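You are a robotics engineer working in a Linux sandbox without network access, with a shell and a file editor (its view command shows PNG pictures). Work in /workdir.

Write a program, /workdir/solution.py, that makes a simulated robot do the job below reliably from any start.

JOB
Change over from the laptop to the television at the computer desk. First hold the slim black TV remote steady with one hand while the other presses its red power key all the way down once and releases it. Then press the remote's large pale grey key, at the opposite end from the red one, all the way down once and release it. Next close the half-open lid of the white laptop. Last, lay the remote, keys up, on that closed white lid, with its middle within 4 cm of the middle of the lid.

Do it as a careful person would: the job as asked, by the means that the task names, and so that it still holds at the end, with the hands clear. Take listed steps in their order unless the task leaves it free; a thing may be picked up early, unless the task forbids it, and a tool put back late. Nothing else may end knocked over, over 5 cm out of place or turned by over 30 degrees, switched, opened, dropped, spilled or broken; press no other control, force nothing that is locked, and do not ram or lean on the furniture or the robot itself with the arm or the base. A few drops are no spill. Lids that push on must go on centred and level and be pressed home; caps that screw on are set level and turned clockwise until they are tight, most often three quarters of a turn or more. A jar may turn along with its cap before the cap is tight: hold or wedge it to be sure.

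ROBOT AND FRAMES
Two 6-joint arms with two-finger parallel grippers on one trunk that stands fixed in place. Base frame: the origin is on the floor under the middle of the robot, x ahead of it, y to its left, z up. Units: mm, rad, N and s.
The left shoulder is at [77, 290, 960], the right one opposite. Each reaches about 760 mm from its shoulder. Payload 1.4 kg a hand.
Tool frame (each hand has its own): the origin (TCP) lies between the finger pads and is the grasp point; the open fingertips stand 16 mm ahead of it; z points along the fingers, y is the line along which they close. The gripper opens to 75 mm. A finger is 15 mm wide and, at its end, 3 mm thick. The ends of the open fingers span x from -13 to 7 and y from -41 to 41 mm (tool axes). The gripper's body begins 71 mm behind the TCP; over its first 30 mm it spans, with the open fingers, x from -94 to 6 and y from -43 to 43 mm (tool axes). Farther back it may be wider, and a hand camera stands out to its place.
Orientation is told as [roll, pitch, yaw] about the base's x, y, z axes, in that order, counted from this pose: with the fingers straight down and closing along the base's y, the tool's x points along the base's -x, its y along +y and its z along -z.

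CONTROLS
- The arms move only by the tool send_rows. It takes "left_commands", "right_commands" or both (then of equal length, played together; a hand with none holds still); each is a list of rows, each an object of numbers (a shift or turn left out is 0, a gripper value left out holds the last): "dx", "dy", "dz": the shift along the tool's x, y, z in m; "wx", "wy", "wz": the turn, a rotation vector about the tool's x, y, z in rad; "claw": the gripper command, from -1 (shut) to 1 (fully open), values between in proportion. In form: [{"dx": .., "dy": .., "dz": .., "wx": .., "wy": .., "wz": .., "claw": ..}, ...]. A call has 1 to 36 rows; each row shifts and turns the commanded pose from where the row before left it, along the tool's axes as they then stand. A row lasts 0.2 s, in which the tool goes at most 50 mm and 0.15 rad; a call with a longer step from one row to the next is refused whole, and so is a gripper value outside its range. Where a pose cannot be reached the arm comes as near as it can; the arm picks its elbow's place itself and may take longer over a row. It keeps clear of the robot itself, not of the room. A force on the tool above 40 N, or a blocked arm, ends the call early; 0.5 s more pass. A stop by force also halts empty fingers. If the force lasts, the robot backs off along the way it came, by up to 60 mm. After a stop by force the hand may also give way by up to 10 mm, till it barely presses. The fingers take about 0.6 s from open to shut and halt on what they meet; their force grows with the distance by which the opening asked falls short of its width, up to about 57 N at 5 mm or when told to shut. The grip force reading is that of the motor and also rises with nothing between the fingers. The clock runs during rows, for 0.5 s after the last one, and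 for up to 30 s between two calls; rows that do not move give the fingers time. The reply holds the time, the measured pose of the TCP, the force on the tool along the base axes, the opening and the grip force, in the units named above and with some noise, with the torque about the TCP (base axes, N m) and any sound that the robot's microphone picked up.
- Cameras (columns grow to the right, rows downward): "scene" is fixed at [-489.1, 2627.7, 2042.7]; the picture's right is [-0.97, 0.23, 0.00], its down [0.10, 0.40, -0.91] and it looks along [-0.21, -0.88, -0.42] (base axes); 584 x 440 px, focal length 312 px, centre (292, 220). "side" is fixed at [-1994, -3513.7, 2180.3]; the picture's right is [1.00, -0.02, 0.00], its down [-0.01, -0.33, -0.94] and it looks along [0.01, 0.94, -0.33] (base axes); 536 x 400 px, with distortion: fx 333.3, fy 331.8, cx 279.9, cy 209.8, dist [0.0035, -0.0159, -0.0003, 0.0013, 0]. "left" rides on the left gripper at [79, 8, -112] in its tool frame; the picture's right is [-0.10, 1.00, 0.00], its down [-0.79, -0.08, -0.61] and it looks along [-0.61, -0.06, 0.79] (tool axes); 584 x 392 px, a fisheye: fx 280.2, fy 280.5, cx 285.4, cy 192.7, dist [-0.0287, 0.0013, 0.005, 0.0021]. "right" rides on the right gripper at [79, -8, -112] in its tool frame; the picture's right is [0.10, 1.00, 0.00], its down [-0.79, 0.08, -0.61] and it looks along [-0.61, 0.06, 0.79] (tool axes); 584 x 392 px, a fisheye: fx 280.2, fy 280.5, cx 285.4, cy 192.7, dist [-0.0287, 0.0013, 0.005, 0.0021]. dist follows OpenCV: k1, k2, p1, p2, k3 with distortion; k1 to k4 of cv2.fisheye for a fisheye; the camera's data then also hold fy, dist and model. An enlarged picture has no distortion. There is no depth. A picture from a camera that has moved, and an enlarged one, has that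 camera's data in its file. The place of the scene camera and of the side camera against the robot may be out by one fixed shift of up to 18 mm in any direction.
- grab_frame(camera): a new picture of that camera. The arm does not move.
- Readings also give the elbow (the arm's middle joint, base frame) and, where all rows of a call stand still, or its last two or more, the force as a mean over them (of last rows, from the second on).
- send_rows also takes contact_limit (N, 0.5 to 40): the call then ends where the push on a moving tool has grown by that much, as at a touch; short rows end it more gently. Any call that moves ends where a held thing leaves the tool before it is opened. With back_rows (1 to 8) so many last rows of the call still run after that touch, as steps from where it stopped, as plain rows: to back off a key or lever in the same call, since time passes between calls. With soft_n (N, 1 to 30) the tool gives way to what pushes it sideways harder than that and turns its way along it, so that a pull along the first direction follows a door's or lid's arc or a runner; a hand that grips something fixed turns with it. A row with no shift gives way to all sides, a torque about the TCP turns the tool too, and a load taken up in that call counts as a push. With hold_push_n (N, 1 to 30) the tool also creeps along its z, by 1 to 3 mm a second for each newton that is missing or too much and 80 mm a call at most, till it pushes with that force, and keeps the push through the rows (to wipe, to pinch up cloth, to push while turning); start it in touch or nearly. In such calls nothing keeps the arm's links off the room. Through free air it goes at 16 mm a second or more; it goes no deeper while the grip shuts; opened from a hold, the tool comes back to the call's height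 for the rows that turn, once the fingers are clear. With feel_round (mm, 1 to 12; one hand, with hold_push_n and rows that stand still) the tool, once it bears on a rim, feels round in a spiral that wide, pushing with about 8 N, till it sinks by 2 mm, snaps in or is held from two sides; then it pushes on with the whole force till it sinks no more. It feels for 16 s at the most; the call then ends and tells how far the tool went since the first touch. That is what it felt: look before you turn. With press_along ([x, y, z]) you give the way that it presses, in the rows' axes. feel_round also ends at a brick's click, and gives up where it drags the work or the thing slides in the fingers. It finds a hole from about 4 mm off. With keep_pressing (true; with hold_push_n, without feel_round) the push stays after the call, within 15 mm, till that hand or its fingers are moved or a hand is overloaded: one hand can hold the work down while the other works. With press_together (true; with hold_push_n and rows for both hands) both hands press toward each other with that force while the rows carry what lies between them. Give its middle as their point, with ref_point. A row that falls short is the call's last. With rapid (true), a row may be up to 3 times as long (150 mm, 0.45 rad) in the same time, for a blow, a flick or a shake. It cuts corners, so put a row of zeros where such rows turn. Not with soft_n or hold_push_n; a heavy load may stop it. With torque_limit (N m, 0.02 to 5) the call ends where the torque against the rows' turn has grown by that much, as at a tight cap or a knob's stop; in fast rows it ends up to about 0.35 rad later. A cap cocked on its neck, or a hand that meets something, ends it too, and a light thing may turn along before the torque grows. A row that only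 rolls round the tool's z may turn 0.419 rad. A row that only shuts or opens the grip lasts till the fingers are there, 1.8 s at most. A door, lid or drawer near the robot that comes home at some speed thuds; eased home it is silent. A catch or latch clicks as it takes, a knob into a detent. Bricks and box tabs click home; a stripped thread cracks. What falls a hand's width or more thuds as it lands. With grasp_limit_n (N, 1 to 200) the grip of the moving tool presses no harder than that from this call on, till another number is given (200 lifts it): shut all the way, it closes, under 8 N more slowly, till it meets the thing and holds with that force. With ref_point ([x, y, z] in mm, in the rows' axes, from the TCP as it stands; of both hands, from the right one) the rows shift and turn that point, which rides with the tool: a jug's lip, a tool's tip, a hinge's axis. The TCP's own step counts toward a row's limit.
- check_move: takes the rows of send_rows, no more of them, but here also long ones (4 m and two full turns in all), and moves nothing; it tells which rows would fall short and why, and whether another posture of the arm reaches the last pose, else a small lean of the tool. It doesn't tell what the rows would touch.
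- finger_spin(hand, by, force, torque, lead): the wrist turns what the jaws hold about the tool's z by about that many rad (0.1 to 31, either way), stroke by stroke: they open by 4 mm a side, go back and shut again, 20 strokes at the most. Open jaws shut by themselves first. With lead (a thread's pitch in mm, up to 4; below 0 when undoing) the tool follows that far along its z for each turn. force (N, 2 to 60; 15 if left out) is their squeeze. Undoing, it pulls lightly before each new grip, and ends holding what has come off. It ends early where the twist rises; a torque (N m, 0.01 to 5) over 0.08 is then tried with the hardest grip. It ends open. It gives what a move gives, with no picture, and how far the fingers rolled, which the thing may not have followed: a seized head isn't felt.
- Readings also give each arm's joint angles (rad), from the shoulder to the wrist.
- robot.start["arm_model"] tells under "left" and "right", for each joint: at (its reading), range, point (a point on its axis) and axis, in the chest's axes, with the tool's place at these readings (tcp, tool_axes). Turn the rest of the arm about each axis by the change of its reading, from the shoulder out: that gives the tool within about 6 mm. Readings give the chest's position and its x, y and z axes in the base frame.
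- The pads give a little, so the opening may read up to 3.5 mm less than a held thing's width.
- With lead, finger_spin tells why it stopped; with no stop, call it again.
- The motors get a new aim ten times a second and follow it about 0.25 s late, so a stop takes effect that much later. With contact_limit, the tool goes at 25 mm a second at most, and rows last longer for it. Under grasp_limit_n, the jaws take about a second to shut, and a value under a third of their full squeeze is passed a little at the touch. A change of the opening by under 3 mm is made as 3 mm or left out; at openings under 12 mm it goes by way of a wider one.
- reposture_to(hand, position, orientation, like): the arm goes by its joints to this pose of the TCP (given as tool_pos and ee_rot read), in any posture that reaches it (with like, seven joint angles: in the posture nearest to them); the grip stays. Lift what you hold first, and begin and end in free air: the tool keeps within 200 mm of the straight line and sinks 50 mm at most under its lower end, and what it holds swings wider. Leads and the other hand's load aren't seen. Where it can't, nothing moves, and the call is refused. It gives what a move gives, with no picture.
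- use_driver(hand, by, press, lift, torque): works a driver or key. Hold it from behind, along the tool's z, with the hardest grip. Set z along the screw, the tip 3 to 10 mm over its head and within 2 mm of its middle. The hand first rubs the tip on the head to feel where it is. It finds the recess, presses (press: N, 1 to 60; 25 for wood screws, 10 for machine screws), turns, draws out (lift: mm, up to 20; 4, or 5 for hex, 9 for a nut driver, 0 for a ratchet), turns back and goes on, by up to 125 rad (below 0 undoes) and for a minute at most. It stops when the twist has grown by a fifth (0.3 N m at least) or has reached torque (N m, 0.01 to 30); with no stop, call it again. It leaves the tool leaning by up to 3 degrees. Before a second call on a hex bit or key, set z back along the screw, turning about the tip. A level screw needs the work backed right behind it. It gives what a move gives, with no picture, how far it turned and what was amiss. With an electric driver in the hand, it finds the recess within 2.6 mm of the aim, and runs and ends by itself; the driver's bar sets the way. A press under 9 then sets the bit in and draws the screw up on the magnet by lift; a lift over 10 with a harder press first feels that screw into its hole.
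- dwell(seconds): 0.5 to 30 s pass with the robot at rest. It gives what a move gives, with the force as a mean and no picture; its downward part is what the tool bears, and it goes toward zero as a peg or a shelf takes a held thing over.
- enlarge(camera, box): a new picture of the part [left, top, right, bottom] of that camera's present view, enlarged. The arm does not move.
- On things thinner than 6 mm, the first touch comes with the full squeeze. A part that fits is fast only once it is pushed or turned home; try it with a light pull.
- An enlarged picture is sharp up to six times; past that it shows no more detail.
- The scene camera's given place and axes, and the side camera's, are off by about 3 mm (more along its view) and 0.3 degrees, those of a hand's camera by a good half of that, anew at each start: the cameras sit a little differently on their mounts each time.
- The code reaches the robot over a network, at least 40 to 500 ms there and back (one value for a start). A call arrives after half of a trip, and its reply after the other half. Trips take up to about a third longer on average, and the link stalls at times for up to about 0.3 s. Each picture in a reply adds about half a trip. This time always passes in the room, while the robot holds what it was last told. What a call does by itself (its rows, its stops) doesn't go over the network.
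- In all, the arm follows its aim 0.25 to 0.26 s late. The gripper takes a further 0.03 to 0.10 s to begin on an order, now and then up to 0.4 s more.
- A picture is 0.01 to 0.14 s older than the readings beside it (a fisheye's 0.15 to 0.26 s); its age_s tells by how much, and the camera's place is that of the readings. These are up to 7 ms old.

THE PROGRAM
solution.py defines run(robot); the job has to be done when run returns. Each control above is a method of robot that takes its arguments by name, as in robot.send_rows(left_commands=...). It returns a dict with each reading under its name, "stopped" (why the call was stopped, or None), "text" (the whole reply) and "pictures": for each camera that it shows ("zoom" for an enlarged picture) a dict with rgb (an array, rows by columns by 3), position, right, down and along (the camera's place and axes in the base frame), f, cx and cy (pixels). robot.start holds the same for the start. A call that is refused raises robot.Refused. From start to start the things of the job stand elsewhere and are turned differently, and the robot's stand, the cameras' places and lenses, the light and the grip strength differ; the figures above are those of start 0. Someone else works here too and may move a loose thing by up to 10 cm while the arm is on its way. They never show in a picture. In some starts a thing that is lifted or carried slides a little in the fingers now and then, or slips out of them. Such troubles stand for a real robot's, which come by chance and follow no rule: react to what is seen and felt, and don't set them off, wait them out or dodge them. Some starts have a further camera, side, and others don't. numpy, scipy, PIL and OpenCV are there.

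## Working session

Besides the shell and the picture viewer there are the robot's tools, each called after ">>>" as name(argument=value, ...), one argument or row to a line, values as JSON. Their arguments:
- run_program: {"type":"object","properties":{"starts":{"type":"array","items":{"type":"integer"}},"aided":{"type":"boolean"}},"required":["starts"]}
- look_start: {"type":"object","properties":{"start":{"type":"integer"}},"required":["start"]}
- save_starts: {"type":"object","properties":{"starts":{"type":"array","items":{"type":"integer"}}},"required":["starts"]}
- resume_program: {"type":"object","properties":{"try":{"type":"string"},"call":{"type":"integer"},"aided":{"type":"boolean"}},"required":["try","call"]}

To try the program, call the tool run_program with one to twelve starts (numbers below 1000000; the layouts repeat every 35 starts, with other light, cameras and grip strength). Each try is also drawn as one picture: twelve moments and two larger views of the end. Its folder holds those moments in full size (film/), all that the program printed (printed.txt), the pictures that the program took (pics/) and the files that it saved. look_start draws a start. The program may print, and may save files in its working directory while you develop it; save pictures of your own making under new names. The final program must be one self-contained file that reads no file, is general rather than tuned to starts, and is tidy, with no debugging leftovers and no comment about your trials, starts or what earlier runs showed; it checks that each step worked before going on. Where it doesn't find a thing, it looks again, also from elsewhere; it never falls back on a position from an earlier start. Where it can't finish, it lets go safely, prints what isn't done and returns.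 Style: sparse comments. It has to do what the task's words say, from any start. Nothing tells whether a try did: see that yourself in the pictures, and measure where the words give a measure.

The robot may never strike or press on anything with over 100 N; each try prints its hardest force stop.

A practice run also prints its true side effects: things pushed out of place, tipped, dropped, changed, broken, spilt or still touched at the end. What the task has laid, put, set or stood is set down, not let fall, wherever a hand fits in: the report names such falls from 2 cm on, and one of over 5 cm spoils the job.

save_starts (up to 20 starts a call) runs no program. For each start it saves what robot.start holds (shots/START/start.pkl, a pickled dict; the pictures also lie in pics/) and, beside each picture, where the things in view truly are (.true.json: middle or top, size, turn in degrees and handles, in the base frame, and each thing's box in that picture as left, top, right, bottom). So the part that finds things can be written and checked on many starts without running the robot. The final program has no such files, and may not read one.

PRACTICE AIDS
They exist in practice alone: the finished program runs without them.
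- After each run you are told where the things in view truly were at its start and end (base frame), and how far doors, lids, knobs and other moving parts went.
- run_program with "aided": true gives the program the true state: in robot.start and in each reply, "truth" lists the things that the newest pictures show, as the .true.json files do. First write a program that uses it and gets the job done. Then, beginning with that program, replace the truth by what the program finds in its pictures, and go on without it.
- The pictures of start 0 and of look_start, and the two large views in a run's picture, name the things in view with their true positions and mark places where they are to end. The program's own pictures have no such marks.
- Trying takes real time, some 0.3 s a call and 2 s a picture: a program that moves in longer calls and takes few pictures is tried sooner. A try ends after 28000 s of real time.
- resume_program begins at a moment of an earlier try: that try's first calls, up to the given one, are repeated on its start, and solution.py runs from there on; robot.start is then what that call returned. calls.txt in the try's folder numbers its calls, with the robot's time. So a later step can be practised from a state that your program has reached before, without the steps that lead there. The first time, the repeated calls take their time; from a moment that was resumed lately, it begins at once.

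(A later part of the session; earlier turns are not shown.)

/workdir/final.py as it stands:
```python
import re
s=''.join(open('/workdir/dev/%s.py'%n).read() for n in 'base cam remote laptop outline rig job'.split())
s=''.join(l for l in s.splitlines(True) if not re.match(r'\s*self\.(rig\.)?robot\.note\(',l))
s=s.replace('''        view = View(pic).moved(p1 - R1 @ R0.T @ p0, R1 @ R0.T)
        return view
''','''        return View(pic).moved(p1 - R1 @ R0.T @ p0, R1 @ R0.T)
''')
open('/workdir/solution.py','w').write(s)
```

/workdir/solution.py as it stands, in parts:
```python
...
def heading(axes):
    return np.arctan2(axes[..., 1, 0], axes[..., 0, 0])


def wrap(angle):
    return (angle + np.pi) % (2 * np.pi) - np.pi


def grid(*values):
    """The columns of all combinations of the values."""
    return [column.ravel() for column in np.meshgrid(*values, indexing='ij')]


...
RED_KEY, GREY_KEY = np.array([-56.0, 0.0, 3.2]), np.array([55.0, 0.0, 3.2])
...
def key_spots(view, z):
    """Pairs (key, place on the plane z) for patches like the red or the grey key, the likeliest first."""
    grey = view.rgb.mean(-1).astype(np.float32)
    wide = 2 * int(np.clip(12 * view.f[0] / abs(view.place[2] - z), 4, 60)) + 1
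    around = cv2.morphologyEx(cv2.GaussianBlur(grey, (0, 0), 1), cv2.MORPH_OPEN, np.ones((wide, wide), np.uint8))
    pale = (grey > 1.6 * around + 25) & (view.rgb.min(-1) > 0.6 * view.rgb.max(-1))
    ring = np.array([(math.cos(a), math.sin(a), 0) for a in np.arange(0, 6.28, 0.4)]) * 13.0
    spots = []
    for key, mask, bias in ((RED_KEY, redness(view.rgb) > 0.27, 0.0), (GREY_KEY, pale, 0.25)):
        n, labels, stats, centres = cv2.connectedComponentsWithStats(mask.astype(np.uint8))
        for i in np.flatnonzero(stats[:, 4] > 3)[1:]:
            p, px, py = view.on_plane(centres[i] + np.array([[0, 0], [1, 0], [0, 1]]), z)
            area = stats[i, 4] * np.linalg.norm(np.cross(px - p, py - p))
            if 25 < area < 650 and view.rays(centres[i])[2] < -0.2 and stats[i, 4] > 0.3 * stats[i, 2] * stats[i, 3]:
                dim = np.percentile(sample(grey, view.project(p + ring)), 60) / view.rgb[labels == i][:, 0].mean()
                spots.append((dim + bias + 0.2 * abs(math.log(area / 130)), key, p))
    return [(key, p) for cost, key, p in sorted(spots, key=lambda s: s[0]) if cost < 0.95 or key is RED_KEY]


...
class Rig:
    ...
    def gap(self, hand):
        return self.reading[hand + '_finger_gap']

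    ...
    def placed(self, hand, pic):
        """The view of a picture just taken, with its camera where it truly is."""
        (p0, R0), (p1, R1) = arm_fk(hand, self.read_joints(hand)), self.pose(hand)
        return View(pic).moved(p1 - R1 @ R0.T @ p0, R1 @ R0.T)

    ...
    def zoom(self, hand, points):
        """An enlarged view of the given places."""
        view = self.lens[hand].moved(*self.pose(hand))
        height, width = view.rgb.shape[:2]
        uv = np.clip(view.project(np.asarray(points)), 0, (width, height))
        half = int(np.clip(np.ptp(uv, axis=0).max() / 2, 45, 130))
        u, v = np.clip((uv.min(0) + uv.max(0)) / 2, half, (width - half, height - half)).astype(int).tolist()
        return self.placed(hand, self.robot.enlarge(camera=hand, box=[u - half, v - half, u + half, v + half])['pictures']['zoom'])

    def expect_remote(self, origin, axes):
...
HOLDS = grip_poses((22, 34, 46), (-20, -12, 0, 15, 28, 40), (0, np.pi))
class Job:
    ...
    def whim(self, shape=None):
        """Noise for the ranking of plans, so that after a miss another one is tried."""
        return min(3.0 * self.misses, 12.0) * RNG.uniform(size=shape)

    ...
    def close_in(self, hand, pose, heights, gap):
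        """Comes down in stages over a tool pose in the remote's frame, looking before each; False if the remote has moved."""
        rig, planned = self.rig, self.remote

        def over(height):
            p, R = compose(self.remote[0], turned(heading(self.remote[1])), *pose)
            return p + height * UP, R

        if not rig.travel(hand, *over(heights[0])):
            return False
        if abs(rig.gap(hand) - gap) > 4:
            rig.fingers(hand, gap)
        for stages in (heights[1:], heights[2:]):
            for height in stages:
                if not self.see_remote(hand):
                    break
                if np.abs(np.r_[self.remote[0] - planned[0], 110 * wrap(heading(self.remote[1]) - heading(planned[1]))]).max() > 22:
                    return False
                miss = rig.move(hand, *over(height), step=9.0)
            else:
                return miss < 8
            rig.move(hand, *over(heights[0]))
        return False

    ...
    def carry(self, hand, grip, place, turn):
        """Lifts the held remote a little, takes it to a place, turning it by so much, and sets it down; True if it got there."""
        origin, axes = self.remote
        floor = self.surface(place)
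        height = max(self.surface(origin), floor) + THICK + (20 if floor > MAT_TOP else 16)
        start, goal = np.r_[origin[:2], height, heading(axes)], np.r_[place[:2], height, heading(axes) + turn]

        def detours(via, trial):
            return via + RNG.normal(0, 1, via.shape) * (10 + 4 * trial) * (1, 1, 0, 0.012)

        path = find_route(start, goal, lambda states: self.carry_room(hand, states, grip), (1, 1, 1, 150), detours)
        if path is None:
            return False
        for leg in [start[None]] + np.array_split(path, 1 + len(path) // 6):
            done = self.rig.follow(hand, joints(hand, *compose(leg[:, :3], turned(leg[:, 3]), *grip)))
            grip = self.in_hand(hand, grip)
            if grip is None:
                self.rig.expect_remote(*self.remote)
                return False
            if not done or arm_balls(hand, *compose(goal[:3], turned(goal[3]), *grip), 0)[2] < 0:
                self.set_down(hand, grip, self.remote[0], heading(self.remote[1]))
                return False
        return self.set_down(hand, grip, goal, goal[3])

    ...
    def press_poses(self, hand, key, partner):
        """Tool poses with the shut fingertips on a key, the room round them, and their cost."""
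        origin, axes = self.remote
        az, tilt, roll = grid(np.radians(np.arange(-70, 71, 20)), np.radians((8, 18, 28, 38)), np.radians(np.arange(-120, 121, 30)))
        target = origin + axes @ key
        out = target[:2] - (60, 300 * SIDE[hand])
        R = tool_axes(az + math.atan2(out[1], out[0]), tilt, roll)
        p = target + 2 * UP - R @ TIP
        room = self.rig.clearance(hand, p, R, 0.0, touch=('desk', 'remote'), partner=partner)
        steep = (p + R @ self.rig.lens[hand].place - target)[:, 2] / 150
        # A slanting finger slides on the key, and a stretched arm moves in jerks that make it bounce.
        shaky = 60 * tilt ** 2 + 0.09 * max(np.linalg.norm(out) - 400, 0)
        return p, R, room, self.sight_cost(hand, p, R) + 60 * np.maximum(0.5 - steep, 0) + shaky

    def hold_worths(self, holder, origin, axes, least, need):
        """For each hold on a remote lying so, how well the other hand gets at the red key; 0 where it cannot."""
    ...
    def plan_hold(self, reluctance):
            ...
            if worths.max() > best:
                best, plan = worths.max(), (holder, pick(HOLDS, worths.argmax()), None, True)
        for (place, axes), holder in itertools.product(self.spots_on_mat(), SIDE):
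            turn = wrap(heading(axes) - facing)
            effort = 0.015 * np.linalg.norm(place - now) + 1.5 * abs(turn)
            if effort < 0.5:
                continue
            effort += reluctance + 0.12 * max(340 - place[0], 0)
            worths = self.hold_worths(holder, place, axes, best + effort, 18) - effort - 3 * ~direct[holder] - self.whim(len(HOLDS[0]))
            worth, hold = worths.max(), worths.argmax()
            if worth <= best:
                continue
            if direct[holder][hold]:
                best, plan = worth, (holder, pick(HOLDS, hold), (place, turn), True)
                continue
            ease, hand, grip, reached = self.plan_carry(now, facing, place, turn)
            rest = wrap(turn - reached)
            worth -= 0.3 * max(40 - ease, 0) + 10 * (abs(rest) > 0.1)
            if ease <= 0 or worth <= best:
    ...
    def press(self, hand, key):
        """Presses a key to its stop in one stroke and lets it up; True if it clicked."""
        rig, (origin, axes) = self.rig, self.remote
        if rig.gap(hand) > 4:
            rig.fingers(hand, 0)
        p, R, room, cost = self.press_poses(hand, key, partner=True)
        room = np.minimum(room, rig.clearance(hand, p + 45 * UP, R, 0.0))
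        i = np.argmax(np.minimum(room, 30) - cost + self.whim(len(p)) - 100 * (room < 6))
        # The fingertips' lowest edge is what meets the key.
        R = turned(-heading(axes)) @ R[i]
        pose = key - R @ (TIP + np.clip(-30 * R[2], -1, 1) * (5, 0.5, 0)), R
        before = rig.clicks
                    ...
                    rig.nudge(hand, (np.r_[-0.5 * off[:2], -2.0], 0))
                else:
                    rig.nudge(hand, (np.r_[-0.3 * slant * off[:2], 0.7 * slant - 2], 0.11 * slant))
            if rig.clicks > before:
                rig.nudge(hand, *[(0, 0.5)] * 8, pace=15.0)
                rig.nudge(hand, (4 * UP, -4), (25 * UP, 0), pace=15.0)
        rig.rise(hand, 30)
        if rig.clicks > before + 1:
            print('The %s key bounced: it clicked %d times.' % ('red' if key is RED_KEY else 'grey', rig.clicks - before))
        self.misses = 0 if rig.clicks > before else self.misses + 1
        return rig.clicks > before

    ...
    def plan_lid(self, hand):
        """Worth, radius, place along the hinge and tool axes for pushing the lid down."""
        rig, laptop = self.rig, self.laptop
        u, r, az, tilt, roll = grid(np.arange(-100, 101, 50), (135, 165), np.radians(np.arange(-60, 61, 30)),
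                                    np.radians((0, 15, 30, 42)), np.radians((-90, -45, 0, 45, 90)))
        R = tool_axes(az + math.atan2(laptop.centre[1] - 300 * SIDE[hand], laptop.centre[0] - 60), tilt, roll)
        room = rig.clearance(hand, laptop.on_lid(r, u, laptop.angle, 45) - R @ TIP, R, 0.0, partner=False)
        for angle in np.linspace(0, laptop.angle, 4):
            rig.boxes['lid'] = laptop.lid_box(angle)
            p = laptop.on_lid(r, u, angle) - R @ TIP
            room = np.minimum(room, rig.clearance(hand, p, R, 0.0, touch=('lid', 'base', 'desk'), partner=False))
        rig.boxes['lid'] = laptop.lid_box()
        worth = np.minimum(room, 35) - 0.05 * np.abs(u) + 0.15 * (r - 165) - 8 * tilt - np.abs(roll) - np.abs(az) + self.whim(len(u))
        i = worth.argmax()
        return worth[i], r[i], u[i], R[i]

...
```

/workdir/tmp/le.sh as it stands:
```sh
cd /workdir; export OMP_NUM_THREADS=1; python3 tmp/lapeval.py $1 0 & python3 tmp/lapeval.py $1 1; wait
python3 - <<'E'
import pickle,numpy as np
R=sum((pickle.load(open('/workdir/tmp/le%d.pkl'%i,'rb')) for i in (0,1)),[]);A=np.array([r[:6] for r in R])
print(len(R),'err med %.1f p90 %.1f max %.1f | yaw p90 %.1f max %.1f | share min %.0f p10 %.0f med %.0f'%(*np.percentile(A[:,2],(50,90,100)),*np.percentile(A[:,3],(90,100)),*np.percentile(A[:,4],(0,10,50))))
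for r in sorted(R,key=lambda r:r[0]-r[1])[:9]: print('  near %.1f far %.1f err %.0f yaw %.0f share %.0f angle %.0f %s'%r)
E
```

```bash
cd /workdir && python3 - <<'E'
def edit(name,pairs):
    p='/workdir/dev/%s.py'%name;s=open(p).read()
    for a,b in pairs:
        assert s.count(a)==1,(name,a,s.count(a))
        s=s.replace(a,b)
    open(p,'w').write(s)
edit('remote',[("n, labels, stats, centres = cv2","_, labels, stats, centres = cv2")])
edit('rig',[('''        return self.placed(hand, self.robot.enlarge(camera=hand, box=[u - half, v - half, u + half, v + half])['pictures']['zoom'])
''','''        reply = self.robot.enlarge(camera=hand, box=[u - half, v - half, u + half, v + half])
        return self.placed(hand, reply['pictures']['zoom'])
''')])
edit('job',[('''                if np.abs(np.r_[self.remote[0] - planned[0], 110 * wrap(heading(self.remote[1]) - heading(planned[1]))]).max() > 22:
''','''                turn = wrap(heading(self.remote[1]) - heading(planned[1]))
                if np.abs(self.remote[0] - planned[0]).max() > 22 or abs(turn) > 0.2:
'''),
('"""Lifts the held remote a little, takes it to a place, turning it by so much, and sets it down; True if it got there."""',
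 '"""Takes the held remote low over the desk to a place, turning it by so much; True if it was set down there."""'),
('''        az, tilt, roll = grid(np.radians(np.arange(-70, 71, 20)), np.radians((8, 18, 28, 38)), np.radians(np.arange(-120, 121, 30)))
''','''        az, tilt, roll = np.radians(grid(np.arange(-70, 71, 20), (8, 18, 28, 38), np.arange(-120, 121, 30)))
'''),
('''            worths = self.hold_worths(holder, place, axes, best + effort, 18) - effort - 3 * ~direct[holder] - self.whim(len(HOLDS[0]))
''','''            worths = self.hold_worths(holder, place, axes, best + effort, 18)
            worths -= effort + 3 * ~direct[holder] + self.whim(len(worths))
'''),
('''        worth = np.minimum(room, 35) - 0.05 * np.abs(u) + 0.15 * (r - 165) - 8 * tilt - np.abs(roll) - np.abs(az) + self.whim(len(u))
''','''        cost = 0.05 * np.abs(u) + 0.15 * (165 - r) + 8 * tilt + np.abs(roll) + np.abs(az)
        worth = np.minimum(room, 35) - cost + self.whim(len(u))
'''),
("        rig, (origin, axes) = self.rig, self.remote\n        if rig.gap(hand) > 4:","        rig, axes = self.rig, self.remote[1]\n        if rig.gap(hand) > 4:"),
("print('The %s key bounced: it clicked %d times.' % ('red' if key is RED_KEY else 'grey', rig.clicks - before))",
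 "print('Not done as asked: the %s key clicked more than once.' % ('red' if key is RED_KEY else 'grey'))"),
])
E
python3 final.py && python3 -m py_compile solution.py && awk 'length>128' solution.py | wc -l; grep -n "#" solution.py; grep -n -i "trial\b.*start\|start [0-9]\|layout\|earlier\|debug\|print(" solution.py | cut -c1-170; sed -n '/^def plan_slide\|    def sight_cost/,/    def plan_carry/p' solution.py; sed -n '/    def close_lid/,$p' solution.py
```

```text
0
172:# What the robot keeps its arms out of, and how many of the balls next to the shoulder are exempt.
237:# The remote's frame: origin in the middle of its top face, x from the red key to the grey one, z up.
778:    # Seeing
900:    # Taking, carrying and setting down
1100:    # The keys
1112:        # A slanting finger slides on the key, and a stretched arm moves in jerks that make it bounce.
1199:        # The fingertips' lowest edge is what meets the key.
1248:    # The laptop
1219:            print('Not done as asked: the %s key clicked more than once.' % ('red' if key is RED_KEY else 'grey'))
1354:        print('Not done: %s (%s).' % (', '.join(name for name, _ in steps), why))
1358:        print('Not done: take the hands clear (%s).' % why)
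    def sight_cost(self, hand, p, R):
        """How badly the hand's camera sees the remote's keys from a little over tool poses, past the shut fingers."""
        origin, axes = self.remote
        keys = (origin + SMALL_KEYS @ axes.T - p[:, None] - 20 * UP) @ R
        return 25 * np.maximum(0.8 - past_fingers(self.rig.lens[hand].project(keys)).mean(-1), 0)

    def plan_slide(self):
        """Hand, tool pose in the remote's frame and shift for a push on a long side that brings it within a hand's grip."""
        origin, axes = self.remote[0], turned(heading(self.remote[1]))
        along, beside, az, tilt, roll = grid((-30, 0, 30), (34, 42, 50), np.radians(np.arange(0, 360, 30)),
                                             np.radians((10, 20, 30, 40)), np.radians(np.arange(-180, 180, 45)))
        R = tool_axes(az, tilt, roll)
        best, plan = 0.0, None
        for side, far in itertools.product((-1, 1), (40, 70, 100)):
            shift = -side * far * axes[:, 1]
            free = self.free_round(origin + np.linspace(0.5, 1, 3)[:, None, None] * shift + REMOTE_BALLS @ axes.T).min()
            ease = max(self.grip_room(hand, origin + shift, axes, GRIPS).max() for hand in SIDE)
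            if free < 10 or ease <= 0 or not self.on_mat(origin + shift, 30):
                continue
            p = origin + np.c_[along, side * beside, 0 * along - 12] @ axes.T - R @ TIP
            stroke = shift - side * (beside[:, None] - 26) * axes[:, 1]
            for hand in SIDE:
                room = np.min([self.rig.clearance(hand, p + step, R, 0.0, touch=('desk',), skip=('remote',), partner=False)
                               for step in (0, STAGES[0] * UP, stroke)], axis=0)
                centres, radii, _ = arm_balls(hand, p, R, 0.0)
                apart = (box_distance(centres, self.rig.boxes['remote']) - radii).min(-1)
                cost = self.sight_cost(hand, p, R) + 15 * tilt + 0.2 * np.abs(along) + 0.05 * far + self.whim(len(p))
                worth = 60 + min(ease, 45) + min(free, 30) + np.minimum(room, 25) + np.minimum(apart, 8) - cost
                worth *= (room > 4) & (apart > 2)
                i = worth.argmax()
                if worth[i] > best:
                    best, plan = worth[i], (hand, (axes.T @ (p[i] - origin), axes.T @ R[i]), stroke[i], shift)
        return plan

    def slide_remote(self):
        """Pushes the remote along with the shut fingertips and finds it again; False where there is no room for that."""
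        rig, plan = self.rig, self.plan_slide()
        if not plan:
            return False
        hand, pose, stroke, shift = plan
        self.park(other(hand))
        rig.fingers(hand, 0)
        if self.close_in(hand, pose, STAGES, 0.0):
            p, R = rig.pose(hand)
            rig.glide(hand, p + stroke, R, step=5.0, free=False)
            rig.glide(hand, p + stroke - 12 * unit(stroke), R, step=5.0, free=False)
            self.note_remote(self.remote[0] + shift, self.remote[1])
            rig.expect_remote(*self.remote)
        else:
            self.misses += 1
        rig.rise(hand, 60)
        self.find_remote((hand, other(hand)))
        return True

    def plan_carry(self, origin, facing, place, wanted=None):
    def close_lid(self):
        for attempt in range(5):
            self.find_laptop(AJAR if attempt else HALF_OPEN, afresh=attempt > 0)
            before = self.laptop.centre
            if self.push_lid():
                self.find_laptop(SHUT)
                if np.linalg.norm(self.laptop.centre - before) < 35:
                    self.misses = 0
                    return
            self.misses += 1
        raise Unfinished('the lid is not shut')

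    def plan_lay(self):
        """Hand, grip, place and turn; at the limit of reach the place falls short of the lid's middle."""
        (origin, axes), middle = self.remote, self.laptop.centre
        for short in (0, 12, 40, 70):
            place = middle + short * unit(np.r_[(origin - middle)[:2], 0])
            worth, hand, grip, turn = self.plan_carry(origin, heading(axes), place)
            if worth > 30:
                break
        return (hand, grip, place, turn) if worth > 0 else None

    def lay_remote(self):
        for attempt in range(12):
            self.find_remote()
            origin, axes = self.remote
            if np.linalg.norm((origin - self.laptop.centre)[:2]) < 22 + min(attempt, 8) and axes[2, 2] > 0.99:
                return
            hand, grip, place, turn = self.make_plan(self.plan_lay)
            grip = self.grasp(hand, grip)
            placed = grip and self.carry(hand, grip, place, turn)
            self.misses += not placed
            self.release(hand)
            if placed:
                self.find_laptop(SHUT)
        raise Unfinished('the remote does not lie on the middle of the lid')

    def withdraw(self):
        """Sets down what is still held and takes both hands clear."""
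        if self.holder:
            hand, (origin, axes) = self.holder, self.remote
            p, R = self.rig.pose(hand)
            if self.holding():
                self.set_down(hand, (axes.T @ (p - origin), axes.T @ R), origin, heading(axes))
            self.release(hand)
        for hand in SIDE:
            self.park(hand)


def run(robot):
    job = Job(robot)
    steps = [('look over the desk', job.survey), ('press the red key', job.press_red),
             ('press the grey key', job.press_grey), ('close the lid', job.close_lid),
             ('lay the remote on the lid', job.lay_remote)]
    try:
        while steps:
            steps[0][1]()
            del steps[0]
    except (Unfinished, robot.Refused, ValueError) as why:
        print('Not done: %s (%s).' % (', '.join(name for name, _ in steps), why))
    try:
        job.withdraw()
    except robot.Refused as why:
        print('Not done: take the hands clear (%s).' % why)
```

```bash
cd /workdir && export OMP_NUM_THREADS=1; bash tmp/le.sh open | head -3; (python3 dev/mix.py 0 2040 2001 & python3 dev/mix.py 0 2109 2033; wait) | cut -c1-220
```

```text
54 err med 7.9 p90 13.0 max 15.1 | yaw p90 1.9 max 3.2 | share min 62 p10 69 med 82
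  near 28.0 far 19.8 err 9 yaw 1 share 67 angle -1 start103/0
  near 32.2 far 21.7 err 14 yaw 0 share 70 angle -2 start96/0
2109 (9, 9, 9) 2[ 541. -101.]>[ 628. -145.]@-90 off 2 r/l1 g/r0  plan 68l10 77r01 NONE NONE NONE 70r11 sl 139r70 pr 37@18/567 41@8/519 lid [('l', 31)] lay [('l', 44, 0)] m18 b104 a40 j2 w131 l17 r33 116
2040 (10, 10, 10) 2[ 493. -146.]>[ 590. -132.]@90 off 3 r/r1 g/r0  plan 86r10 95l01 NONE NONE NONE 86l11 sl 150r40 pr 33@8/438 47@8/475 lid [('l', 32)] lay [('l', 52, 0)] m43 b85 a31 j2 w117 l15 r40 120
2033 (3, 3, 3) grey[ 526. -170.]>[ 582. -174.]@130 off 3 r/r1 g/r0  plan 74r10 85l01 sl pr 37@18/506 36@8/462 28@8/512 lid [('l', 20)] lay [('r', 53, 0)] m44 b70 a42 j5 w93 l10 r28 104
2001 (6, 6, 6) 1[ 588. -196.]>[ 532. -176.]@4 off 3 r/r1 g/r0  plan 73r10 72r10 82r10 93l01 sl pr 37@8/448 47@8/387 lid [('l', 31)] lay [('r', 56, 0)] m45 b45 a35 j4 w90 l23 r61 119
```

>>> run_program(
  starts=[1052,1054,1056,1061,1063,1070,1071,1073,1074,1075,1080,1081],
)

```text
start 1052: the program ran to its end; ended at 327 s after 161 calls; force stops 0; side effects: none; picture: runs/034_start1052/film.png
truly, at the start (base frame, mm): tv remote middle [608.0, -164.0, 751.0], turned 56.0 degrees; badge press middle [-4030.0, -210.0, 895.0], turned 90.0 degrees; white laptop lid middle [571.0, 119.0, 823.0], turned to 44.7 degrees (shut 0.0, open 110.0); white laptop middle [540.0, 121.0, 745.0], turned -85.0 degrees; earbud case middle [510.0, 390.0, 760.0], turned -70.0 degrees; grey mouse pad middle [621.0, -238.0, 741.0], turned -3.0 degrees; cracker middle [564.0, 400.0, 765.0], turned -74.0 degrees; cracker middle [564.0, 400.0, 757.0], turned -76.0 degrees; black bottle cap middle [738.0, -192.0, 981.0], turned 0.0 degrees; computer mouse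 middle [630.0, -300.0, 760.0], turned 0.0 degrees; cracker tray middle [563.0, 405.0, 752.0], turned -78.0 degrees
truly, at the end (base frame, mm): tv remote middle [536.0, 114.0, 765.0], turned 153.0 degrees; badge press middle [-4030.0, -210.0, 895.0], turned 90.0 degrees; tv remote power key middle [511.0, 64.0, 775.0], slid to -0.0 (shut 0.0, open 2.0); tv remote source key middle [560.0, 164.0, 775.0], slid to -0.0 (shut 0.0, open 2.0); white laptop lid middle [541.0, 116.0, 754.0], turned to -0.0 degrees (shut 0.0, open 110.0); white laptop middle [540.0, 121.0, 745.0], turned -84.0 degrees; earbud case middle [510.0, 390.0, 760.0], turned -70.0 degrees; cracker middle [564.0, 400.0, 765.0], turned -74.0 degrees; cracker middle [564.0, 400.0, 757.0], turned -76.0 degrees; cracker middle [564.0, 400.0, 748.0], turned -78.0 degrees; cracker tray middle [563.0, 405.0, 752.0], turned -78.0 degrees
truly, parts that move: white laptop lid turns from 0 (shut) to 110 (open) degrees: 44.7 at the start, 0 to 44.7 on the way, -0 at the end; tv remote power key slides from 0 (shut) to 2 (open) mm: -0 at the start, -0 to 2 on the way, -0 at the end; tv remote source key slides from 0 (shut) to 2 (open) mm: -0 at the start, -0 to 2 on the way, -0 at the end; monitor power key slides from 0 (shut) to 2 (open) mm: -0 at the start, -0 to -0 on the way, -0 at the end

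start 1054: the program ran to its end; ended at 392 s after 184 calls; force stops 0; side effects: none; picture: runs/034_start1054/film.png
truly, at the start (base frame, mm): tv remote middle [482.0, -177.0, 751.0], turned 60.0 degrees; badge press middle [-4030.0, -160.0, 895.0], turned 90.0 degrees; tv remote power key middle [434.0, -149.0, 760.0], slid to -0.0 (shut 0.0, open 2.0); white laptop lid middle [564.0, 180.0, 823.0], turned to 44.7 degrees (shut 0.0, open 110.0); white laptop middle [533.0, 183.0, 745.0], turned -87.0 degrees; earbud case middle [510.0, 440.0, 760.0], turned -70.0 degrees
truly, at the end (base frame, mm): tv remote middle [535.0, 180.0, 765.0], turned -178.0 degrees; badge press middle [-4030.0, -160.0, 895.0], turned 90.0 degrees; tv remote power key middle [536.0, 124.0, 775.0], slid to -0.0 (shut 0.0, open 2.0); tv remote source key middle [533.0, 234.0, 775.0], slid to -0.0 (shut 0.0, open 2.0); white laptop lid middle [534.0, 178.0, 754.0], turned to -0.0 degrees (shut 0.0, open 110.0); white laptop middle [533.0, 183.0, 745.0], turned -86.0 degrees; earbud case middle [510.0, 440.0, 760.0], turned -70.0 degrees; cracker middle [564.0, 450.0, 765.0], turned -74.0 degrees
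truly, parts that move: tv remote power key slides from 0 (shut) to 2 (open) mm: -0 at the start, -0 to 2 on the way, -0 at the end; white laptop lid turns from 0 (shut) to 110 (open) degrees: 44.7 at the start, -0 to 44.7 on the way, -0 at the end; tv remote source key slides from 0 (shut) to 2 (open) mm: -0 at the start, -0 to 2 on the way, -0 at the end

start 1056: the program ran to its end; ended at 321 s after 165 calls; force stops 0; side effects: none; picture: runs/034_start1056/film.png
truly, at the start (base frame, mm): tv remote middle [588.0, -196.0, 751.0], turned 94.0 degrees; badge press middle [-4030.0, -260.0, 895.0], turned 90.0 degrees; white laptop lid middle [493.0, 77.0, 823.0], turned to 44.7 degrees (shut 0.0, open 110.0); white laptop middle [520.0, 62.0, 745.0], turned 69.0 degrees; earbud case middle [510.0, 340.0, 760.0], turned -70.0 degrees
truly, at the end (base frame, mm): tv remote middle [518.0, 64.0, 765.0], turned -92.0 degrees; badge press middle [-4030.0, -260.0, 895.0], turned 90.0 degrees; tv remote power key middle [574.0, 61.0, 775.0], slid to -0.0 (shut 0.0, open 2.0); tv remote source key middle [463.0, 66.0, 775.0], slid to -0.0 (shut 0.0, open 2.0); white laptop lid middle [521.0, 67.0, 754.0], turned to -0.0 degrees (shut 0.0, open 110.0); white laptop middle [520.0, 62.0, 745.0], turned 69.0 degrees; earbud case middle [510.0, 340.0, 760.0], turned -70.0 degrees; cracker middle [564.0, 350.0, 765.0], turned -74.0 degrees; cracker middle [564.0, 350.0, 757.0], turned -76.0 degrees; cracker middle [564.0, 350.0, 748.0], turned -78.0 degrees; cracker tray middle [563.0, 355.0, 752.0], turned -78.0 degrees; cracker middle [539.0, 467.0, 754.0], turned -78.0 degrees
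truly, parts that move: white laptop lid turns from 0 (shut) to 110 (open) degrees: 44.7 at the start, -0 to 44.7 on the way, -0 at the end; tv remote power key slides from 0 (shut) to 2 (open) mm: -0 at the start, -0 to 2 on the way, -0 at the end; tv remote source key slides from 0 (shut) to 2 (open) mm: -0 at the start, -0 to 2 on the way, -0 at the end; monitor power key slides from 0 (shut) to 2 (open) mm: -0 at the start, -0 to -0 on the way, -0 at the end

start 1061: the program ran to its end; ended at 290 s after 157 calls; force stops 0; side effects: none; picture: runs/034_start1061/film.png
truly, at the start (base frame, mm): tv remote middle [548.0, -157.0, 751.0], turned 96.0 degrees; badge press middle [-4030.0, -210.0, 895.0], turned 90.0 degrees; white laptop lid middle [513.0, 95.0, 823.0], turned to 44.7 degrees (shut 0.0, open 110.0); white laptop middle [543.0, 99.0, 745.0], turned 106.0 degrees
truly, at the end (base frame, mm): tv remote middle [543.0, 100.0, 765.0], turned 153.0 degrees; badge press middle [-4030.0, -210.0, 895.0], turned 90.0 degrees; tv remote power key middle [518.0, 51.0, 775.0], slid to -0.0 (shut 0.0, open 2.0); tv remote source key middle [568.0, 149.0, 775.0], slid to -0.0 (shut 0.0, open 2.0); white laptop lid middle [541.0, 104.0, 754.0], turned to -0.0 degrees (shut 0.0, open 110.0); white laptop middle [543.0, 99.0, 745.0], turned 106.0 degrees; earbud case middle [510.0, 390.0, 760.0], turned -70.0 degrees; cracker middle [564.0, 400.0, 765.0], turned -74.0 degrees; cracker middle [564.0, 400.0, 757.0], turned -76.0 degrees; cracker middle [564.0, 400.0, 748.0], turned -78.0 degrees; cracker tray middle [563.0, 405.0, 752.0], turned -78.0 degrees
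truly, parts that move: white laptop lid turns from 0 (shut) to 110 (open) degrees: 44.7 at the start, -0 to 44.7 on the way, -0 at the end; tv remote power key slides from 0 (shut) to 2 (open) mm: -0 at the start, -0 to 2 on the way, -0 at the end; tv remote source key slides from 0 (shut) to 2 (open) mm: -0 at the start, -0 to 2 on the way, -0 at the end

start 1063: the program ran to its end; ended at 308 s after 179 calls; force stops 0; side effects: none; picture: runs/034_start1063/film.png
truly, at the start (base frame, mm): tv remote middle [497.0, -179.0, 751.0], turned 16.0 degrees; badge press middle [-4080.0, -210.0, 895.0], turned 90.0 degrees; white laptop lid middle [502.0, 96.0, 823.0], turned to 44.7 degrees (shut 0.0, open 110.0); white laptop middle [531.0, 87.0, 745.0], turned 81.0 degrees; earbud case middle [460.0, 390.0, 760.0], turned -70.0 degrees; computer mouse middle [580.0, -300.0, 760.0], turned 0.0 degrees
truly, at the end (base frame, mm): tv remote middle [523.0, 90.0, 765.0], turned -137.0 degrees; badge press middle [-4080.0, -210.0, 895.0], turned 90.0 degrees; tv remote power key middle [561.0, 49.0, 775.0], slid to -0.0 (shut 0.0, open 2.0); tv remote source key middle [485.0, 130.0, 775.0], slid to -0.0 (shut 0.0, open 2.0); white laptop lid middle [531.0, 92.0, 754.0], turned to -0.0 degrees (shut 0.0, open 110.0); white laptop middle [531.0, 87.0, 745.0], turned 81.0 degrees; earbud case middle [460.0, 390.0, 760.0], turned -70.0 degrees; cracker middle [514.0, 400.0, 765.0], turned -74.0 degrees; black bottle cap middle [688.0, -192.0, 981.0], turned 0.0 degrees; cracker middle [514.0, 400.0, 757.0], turned -76.0 degrees; cracker middle [514.0, 400.0, 748.0], turned -78.0 degrees; cracker tray middle [513.0, 405.0, 752.0], turned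 -78.0 degrees; computer mouse middle [580.0, -300.0, 760.0], turned 0.0 degrees; cracker middle [489.0, 517.0, 754.0], turned -78.0 degrees
truly, parts that move: white laptop lid turns from 0 (shut) to 110 (open) degrees: 44.7 at the start, -0 to 44.7 on the way, -0 at the end; tv remote power key slides from 0 (shut) to 2 (open) mm: -0 at the start, -0 to 2 on the way, -0 at the end; tv remote source key slides from 0 (shut) to 2 (open) mm: -0 at the start, -0 to 2 on the way, -0 at the end; monitor power key slides from 0 (shut) to 2 (open) mm: -0 at the start, -0 to -0 on the way, -0 at the end

start 1070: the program ran to its end; ended at 391 s after 184 calls; force stops 0; side effects: none; picture: runs/034_start1070/film.png
truly, at the start (base frame, mm): tv remote middle [331.0, -143.0, 751.0], turned 74.0 degrees; badge press middle [-2893.0, 3018.0, 895.0], turned 45.0 degrees; tv remote power key middle [277.0, -127.0, 760.0], slid to -0.0 (shut 0.0, open 2.0); tv remote source key middle [384.0, -158.0, 760.0], slid to -0.0 (shut 0.0, open 2.0); white laptop lid middle [550.0, 11.0, 823.0], turned to 44.7 degrees (shut 0.0, open 110.0); white laptop middle [578.0, 24.0, 745.0], turned 124.0 degrees; black bottle cap middle [492.0, -339.0, 981.0], turned -45.0 degrees; grey mouse pad middle [377.0, -289.0, 741.0], turned -47.0 degrees; clear sports bottle middle [492.0, -339.0, 856.0], turned -45.0 degrees; computer mouse middle [340.0, -339.0, 760.0], turned -45.0 degrees; black charger middle [567.0, -369.0, 756.0], turned -35.0 degrees
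truly, at the end (base frame, mm): tv remote middle [583.0, 29.0, 765.0], turned 109.0 degrees; badge press middle [-2893.0, 3018.0, 895.0], turned 45.0 degrees; tv remote power key middle [530.0, 11.0, 775.0], slid to -0.0 (shut 0.0, open 2.0); tv remote source key middle [635.0, 46.0, 775.0], slid to -0.0 (shut 0.0, open 2.0); white laptop lid middle [575.0, 27.0, 754.0], turned to -0.0 degrees (shut 0.0, open 110.0); white laptop middle [578.0, 24.0, 745.0], turned 124.0 degrees; black bottle cap middle [492.0, -339.0, 981.0], turned -45.0 degrees; clear sports bottle middle [492.0, -339.0, 856.0], turned -45.0 degrees; computer mouse middle [339.0, -339.0, 760.0], turned -45.0 degrees; grey mouse pad middle [377.0, -289.0, 741.0], turned -47.0 degrees; black charger middle [567.0, -369.0, 756.0], turned -35.0 degrees
truly, parts that move: tv remote power key slides from 0 (shut) to 2 (open) mm: -0 at the start, -0 to 2 on the way, -0 at the end; tv remote source key slides from 0 (shut) to 2 (open) mm: -0 at the start, -0 to 2 on the way, -0 at the end; white laptop lid turns from 0 (shut) to 110 (open) degrees: 44.7 at the start, -0 to 44.7 on the way, -0 at the end; monitor power key slides from 0 (shut) to 2 (open) mm: -0 at the start, -0 to -0 on the way, -0 at the end

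start 1071: the program ran to its end; ended at 290 s after 165 calls; force stops 0; side effects: none; picture: runs/034_start1071/film.png
truly, at the start (base frame, mm): tv remote middle [548.0, -179.0, 751.0], turned 88.0 degrees; badge press middle [-4030.0, -210.0, 895.0], turned 90.0 degrees; white laptop lid middle [536.0, 89.0, 823.0], turned to 44.7 degrees (shut 0.0, open 110.0); white laptop middle [509.0, 103.0, 745.0], turned -108.0 degrees
truly, at the end (base frame, mm): tv remote middle [512.0, 103.0, 765.0], turned 107.0 degrees; badge press middle [-4030.0, -210.0, 895.0], turned 90.0 degrees; tv remote power key middle [459.0, 86.0, 775.0], slid to -0.0 (shut 0.0, open 2.0); tv remote source key middle [565.0, 119.0, 775.0], slid to -0.0 (shut 0.0, open 2.0); white laptop lid middle [508.0, 99.0, 754.0], turned to -0.0 degrees (shut 0.0, open 110.0); white laptop middle [509.0, 103.0, 745.0], turned -108.0 degrees; earbud case middle [510.0, 390.0, 760.0], turned -70.0 degrees; cracker middle [564.0, 400.0, 765.0], turned -74.0 degrees; cracker middle [564.0, 400.0, 757.0], turned -76.0 degrees
truly, parts that move: white laptop lid turns from 0 (shut) to 110 (open) degrees: 44.7 at the start, -0 to 44.7 on the way, -0 at the end; tv remote power key slides from 0 (shut) to 2 (open) mm: -0 at the start, -0 to 2 on the way, -0 at the end; tv remote source key slides from 0 (shut) to 2 (open) mm: -0 at the start, -0 to 2 on the way, -0 at the end

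start 1073: the program ran to its end; ended at 302 s after 154 calls; force stops 0; side effects: none; picture: runs/034_start1073/film.png
truly, at the start (base frame, mm): tv remote middle [545.0, -145.0, 751.0], turned 61.0 degrees; badge press middle [-4030.0, -210.0, 895.0], turned 90.0 degrees; white laptop lid middle [590.0, 113.0, 823.0], turned to 44.7 degrees (shut 0.0, open 110.0); white laptop middle [559.0, 115.0, 745.0], turned -85.0 degrees
truly, at the end (base frame, mm): tv remote middle [559.0, 116.0, 765.0], turned 145.0 degrees; badge press middle [-4030.0, -210.0, 895.0], turned 90.0 degrees; tv remote power key middle [526.0, 71.0, 775.0], slid to -0.0 (shut 0.0, open 2.0); tv remote source key middle [590.0, 161.0, 775.0], slid to -0.0 (shut 0.0, open 2.0); white laptop lid middle [560.0, 110.0, 754.0], turned to -0.0 degrees (shut 0.0, open 110.0); white laptop middle [559.0, 115.0, 745.0], turned -85.0 degrees; earbud case middle [510.0, 390.0, 760.0], turned -70.0 degrees; cracker middle [564.0, 400.0, 765.0], turned -74.0 degrees; cracker middle [564.0, 400.0, 757.0], turned -76.0 degrees; cracker middle [564.0, 400.0, 748.0], turned -78.0 degrees; cracker tray middle [563.0, 405.0, 752.0], turned -78.0 degrees
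truly, parts that move: white laptop lid turns from 0 (shut) to 110 (open) degrees: 44.7 at the start, -0 to 44.7 on the way, -0 at the end; tv remote power key slides from 0 (shut) to 2 (open) mm: -0 at the start, -0 to 2 on the way, -0 at the end; tv remote source key slides from 0 (shut) to 2 (open) mm: -0 at the start, -0 to 2 on the way, -0 at the end

start 1074: the program ran to its end; ended at 312 s after 161 calls; force stops 0; side effects: none; picture: runs/034_start1074/film.png
truly, at the start (base frame, mm): tv remote middle [508.0, -135.0, 751.0], turned 100.0 degrees; badge press middle [-4030.0, -160.0, 895.0], turned 90.0 degrees; white laptop lid middle [547.0, 173.0, 823.0], turned to 44.7 degrees (shut 0.0, open 110.0); white laptop middle [523.0, 153.0, 745.0], turned -41.0 degrees
truly, at the end (base frame, mm): tv remote middle [522.0, 156.0, 765.0], turned 179.0 degrees; badge press middle [-4030.0, -160.0, 895.0], turned 90.0 degrees; tv remote power key middle [521.0, 100.0, 775.0], slid to -0.0 (shut 0.0, open 2.0); tv remote source key middle [523.0, 211.0, 775.0], slid to -0.0 (shut 0.0, open 2.0); white laptop lid middle [527.0, 150.0, 754.0], turned to -0.0 degrees (shut 0.0, open 110.0); white laptop middle [523.0, 153.0, 745.0], turned -41.0 degrees; earbud case middle [510.0, 440.0, 760.0], turned -70.0 degrees
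truly, parts that move: white laptop lid turns from 0 (shut) to 110 (open) degrees: 44.7 at the start, -0 to 44.7 on the way, -0 at the end; tv remote power key slides from 0 (shut) to 2 (open) mm: -0 at the start, -0 to 2 on the way, -0 at the end; tv remote source key slides from 0 (shut) to 2 (open) mm: -0 at the start, -0 to 2 on the way, -0 at the end; monitor power key slides from 0 (shut) to 2 (open) mm: -0 at the start, -0 to -0 on the way, -0 at the end

start 1075: the program ran to its end; ended at 285 s after 157 calls; force stops 0; side effects: none; picture: runs/034_start1075/film.png
truly, at the start (base frame, mm): tv remote middle [500.0, -155.0, 751.0], turned 122.0 degrees; badge press middle [-4030.0, -160.0, 895.0], turned 90.0 degrees; white laptop lid middle [531.0, 162.0, 823.0], turned to 44.7 degrees (shut 0.0, open 110.0); white laptop middle [504.0, 176.0, 745.0], turned -108.0 degrees; earbud case middle [510.0, 440.0, 760.0], turned -70.0 degrees
truly, at the end (base frame, mm): tv remote middle [503.0, 177.0, 765.0], turned -179.0 degrees; badge press middle [-4030.0, -160.0, 895.0], turned 90.0 degrees; tv remote power key middle [504.0, 121.0, 775.0], slid to -0.0 (shut 0.0, open 2.0); tv remote source key middle [503.0, 232.0, 775.0], slid to -0.0 (shut 0.0, open 2.0); white laptop lid middle [503.0, 171.0, 754.0], turned to -0.0 degrees (shut 0.0, open 110.0); white laptop middle [504.0, 176.0, 745.0], turned -108.0 degrees; earbud case middle [510.0, 440.0, 760.0], turned -70.0 degrees; cracker middle [564.0, 450.0, 765.0], turned -74.0 degrees
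truly, parts that move: white laptop lid turns from 0 (shut) to 110 (open) degrees: 44.7 at the start, -0 to 44.7 on the way, -0 at the end; tv remote power key slides from 0 (shut) to 2 (open) mm: -0 at the start, -0 to 2 on the way, -0 at the end; tv remote source key slides from 0 (shut) to 2 (open) mm: -0 at the start, -0 to 2 on the way, -0 at the end

start 1080: the program ran to its end; ended at 291 s after 162 calls; force stops 0; side effects: none; picture: runs/034_start1080/film.png
truly, at the start (base frame, mm): tv remote middle [540.0, -102.0, 751.0], turned 92.0 degrees; badge press middle [-4030.0, -160.0, 895.0], turned 90.0 degrees; white laptop lid middle [520.0, 160.0, 823.0], turned to 44.7 degrees (shut 0.0, open 110.0); white laptop middle [550.0, 157.0, 745.0], turned 93.0 degrees; earbud case middle [510.0, 440.0, 760.0], turned -70.0 degrees
truly, at the end (base frame, mm): tv remote middle [552.0, 153.0, 765.0], turned -177.0 degrees; badge press middle [-4030.0, -160.0, 895.0], turned 90.0 degrees; tv remote power key middle [555.0, 97.0, 775.0], slid to -0.0 (shut 0.0, open 2.0); tv remote source key middle [550.0, 208.0, 775.0], slid to -0.0 (shut 0.0, open 2.0); white laptop lid middle [549.0, 162.0, 754.0], turned to -0.0 degrees (shut 0.0, open 110.0); white laptop middle [550.0, 157.0, 745.0], turned 93.0 degrees; earbud case middle [510.0, 440.0, 760.0], turned -70.0 degrees; cracker middle [564.0, 450.0, 765.0], turned -74.0 degrees
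truly, parts that move: white laptop lid turns from 0 (shut) to 110 (open) degrees: 44.7 at the start, -0 to 44.7 on the way, -0 at the end; tv remote power key slides from 0 (shut) to 2 (open) mm: -0 at the start, -0 to 2 on the way, -0 at the end; tv remote source key slides from 0 (shut) to 2 (open) mm: -0 at the start, -0 to 2 on the way, -0 at the end

start 1081: the program ran to its end; ended at 315 s after 162 calls; force stops 0; side effects: none; picture: runs/034_start1081/film.png
truly, at the start (base frame, mm): tv remote middle [514.0, -140.0, 751.0], turned 94.0 degrees; badge press middle [-4030.0, -210.0, 895.0], turned 90.0 degrees; white laptop lid middle [547.0, 136.0, 823.0], turned to 44.7 degrees (shut 0.0, open 110.0); white laptop middle [516.0, 139.0, 745.0], turned -86.0 degrees
truly, at the end (base frame, mm): tv remote middle [519.0, 143.0, 765.0], turned 163.0 degrees; badge press middle [-4030.0, -210.0, 895.0], turned 90.0 degrees; tv remote power key middle [502.0, 89.0, 775.0], slid to -0.0 (shut 0.0, open 2.0); tv remote source key middle [535.0, 195.0, 775.0], slid to -0.0 (shut 0.0, open 2.0); white laptop lid middle [517.0, 134.0, 754.0], turned to -0.0 degrees (shut 0.0, open 110.0); white laptop middle [516.0, 139.0, 745.0], turned -86.0 degrees; earbud case middle [510.0, 390.0, 760.0], turned -70.0 degrees; cracker middle [564.0, 400.0, 765.0], turned -74.0 degrees; cracker middle [564.0, 400.0, 757.0], turned -76.0 degrees; cracker middle [564.0, 400.0, 748.0], turned -78.0 degrees; cracker tray middle [563.0, 405.0, 752.0], turned -78.0 degrees
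truly, parts that move: white laptop lid turns from 0 (shut) to 110 (open) degrees: 44.7 at the start, -0 to 44.7 on the way, -0 at the end; tv remote power key slides from 0 (shut) to 2 (open) mm: -0 at the start, -0 to 2 on the way, -0 at the end; tv remote source key slides from 0 (shut) to 2 (open) mm: -0 at the start, -0 to 2 on the way, -0 at the end
```

```bash
cd /workdir; ls runs | grep ^034; for d in runs/034_*; do echo "== $d"; wc -l $d/calls.txt; grep -iE "thud|leaves|left the|slip|click" $d/calls.txt | cut -c1-220 | head -20; done
```

```text
034_start1052
034_start1054
034_start1056
034_start1061
034_start1063
034_start1070
034_start1071
034_start1073
034_start1074
034_start1075
034_start1080
034_start1081
== runs/034_start1052
161 runs/034_start1052/calls.txt
== runs/034_start1054
184 runs/034_start1054/calls.txt
== runs/034_start1056
165 runs/034_start1056/calls.txt
== runs/034_start1061
157 runs/034_start1061/calls.txt
== runs/034_start1063
179 runs/034_start1063/calls.txt
== runs/034_start1070
184 runs/034_start1070/calls.txt
== runs/034_start1071
165 runs/034_start1071/calls.txt
== runs/034_start1073
154 runs/034_start1073/calls.txt
== runs/034_start1074
161 runs/034_start1074/calls.txt
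== runs/034_start1075
157 runs/034_start1075/calls.txt
== runs/034_start1080
162 runs/034_start1080/calls.txt
== runs/034_start1081
162 runs/034_start1081/calls.txt
```

```bash
cd /workdir; ls runs/034_start1054 runs/034_start1054/film; sed -n 1,200p runs/034_start1054/calls.txt | cut -c1-200
```

```text
runs/034_start1054:
calls.txt
film
film.png
pics
printed.txt
solution.py

runs/034_start1054/film:
00_0s.png
01_18s.png
02_46s.png
03_64s.png
04_82s.png
05_121s.png
06_159s.png
07_192s.png
08_236s.png
09_285s.png
10_340s.png
11_392s.png
1 1.7 s send_rows
2 2.0 s grab_frame
3 2.5 s enlarge
4 4.8 s send_rows
5 5.1 s grab_frame
6 5.6 s enlarge
7 11.3 s send_rows
8 13.6 s send_rows
9 13.9 s grab_frame
10 14.4 s enlarge
11 15.2 s grab_frame
12 15.7 s enlarge
13 17.7 s send_rows
14 19.3 s send_rows
15 19.6 s grab_frame
16 20.2 s grab_frame
17 22.5 s send_rows
18 24.1 s send_rows
19 24.4 s grab_frame
20 24.8 s grab_frame
21 31.1 s send_rows
22 31.4 s enlarge
23 32.1 s grab_frame
24 46.4 s send_rows
25 49.9 s send_rows
26 51.7 s send_rows
27 52.1 s enlarge
28 54.3 s send_rows
29 54.6 s enlarge
30 56.8 s send_rows
31 58.4 s send_rows
32 58.7 s enlarge
33 60.3 s send_rows
34 60.6 s enlarge
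35 64.0 s send_rows
36 64.3 s enlarge
37 67.6 s send_rows
38 67.9 s enlarge
39 71.0 s send_rows
40 71.3 s enlarge
41 73.3 s send_rows
42 74.9 s send_rows
43 76.3 s send_rows
44 77.5 s send_rows
45 77.8 s enlarge
46 79.9 s send_rows
47 81.9 s send_rows
48 82.2 s enlarge
49 89.6 s send_rows
50 97.4 s send_rows
51 99.2 s send_rows
52 99.5 s enlarge
53 102.0 s send_rows
54 102.3 s enlarge
55 120.8 s send_rows
56 126.6 s send_rows
57 126.9 s enlarge
58 129.3 s send_rows
59 129.7 s enlarge
60 131.9 s send_rows
61 134.0 s send_rows
62 134.3 s enlarge
63 136.2 s send_rows
64 136.5 s enlarge
65 138.6 s send_rows
66 138.9 s enlarge
67 141.0 s send_rows
68 141.2 s enlarge
69 143.2 s send_rows
70 144.6 s send_rows
71 146.0 s send_rows
72 147.2 s send_rows
73 147.5 s enlarge
74 149.6 s send_rows
75 151.6 s send_rows
76 151.9 s enlarge
77 159.0 s send_rows
78 166.9 s send_rows
79 167.2 s enlarge
80 169.7 s send_rows
81 170.0 s enlarge
82 172.3 s send_rows
83 173.9 s send_rows
84 174.2 s enlarge
85 176.7 s send_rows
86 181.3 s send_rows
87 181.6 s enlarge
88 183.7 s send_rows
89 184.9 s send_rows
90 185.2 s enlarge
91 187.1 s send_rows
92 188.3 s send_rows
93 189.5 s send_rows
94 190.7 s send_rows
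95 191.9 s send_rows
96 193.2 s send_rows
97 194.4 s send_rows
98 195.6 s send_rows
99 196.8 s send_rows
100 198.0 s send_rows
101 199.2 s send_rows
102 201.8 s send_rows
103 203.6 s send_rows
104 205.0 s send_rows
105 210.2 s send_rows
106 211.9 s send_rows
107 213.9 s send_rows
108 214.2 s enlarge
109 223.2 s send_rows
110 229.0 s send_rows
111 229.3 s enlarge
112 231.4 s send_rows
113 231.7 s enlarge
114 233.3 s send_rows
115 234.5 s send_rows
116 235.7 s send_rows
117 236.9 s send_rows
118 238.2 s send_rows
119 239.4 s send_rows
120 240.6 s send_rows
121 241.8 s send_rows
122 243.0 s send_rows
123 244.2 s send_rows
124 245.4 s send_rows
125 246.7 s send_rows
126 247.9 s send_rows
127 250.5 s send_rows
128 252.3 s send_rows
129 253.8 s send_rows
130 259.0 s send_rows
131 262.4 s send_rows
132 264.2 s send_rows
133 264.6 s grab_frame
134 265.0 s grab_frame
135 270.1 s send_rows
136 276.0 s send_rows
137 276.3 s grab_frame
138 284.9 s send_rows
139 290.7 s send_rows
140 296.5 s send_rows
141 302.3 s send_rows
142 308.2 s send_rows
143 310.0 s send_rows
144 312.2 s send_rows
145 318.0 s send_rows
146 321.5 s send_rows
147 321.8 s grab_frame
148 322.2 s grab_frame
149 323.7 s enlarge
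150 328.0 s send_rows
151 335.0 s send_rows
152 336.8 s send_rows
153 337.1 s enlarge
154 339.7 s send_rows
155 341.0 s send_rows
156 341.3 s enlarge
157 343.6 s send_rows
158 345.2 s send_rows
159 345.5 s enlarge
160 347.4 s send_rows
161 347.7 s enlarge
162 350.2 s send_rows
163 350.5 s enlarge
164 353.2 s send_rows
165 353.5 s enlarge
166 355.9 s send_rows
167 356.2 s enlarge
168 358.5 s send_rows
169 358.8 s enlarge
170 360.9 s send_rows
171 362.5 s send_rows
172 363.9 s send_rows
173 365.3 s send_rows
174 365.6 s enlarge
175 367.7 s send_rows
176 369.8 s send_rows
177 376.2 s send_rows
178 378.0 s send_rows
179 381.4 s send_rows
180 381.7 s grab_frame
181 382.2 s grab_frame
182 383.8 s enlarge
183 388.2 s send_rows
184 391.7 s send_rows
```

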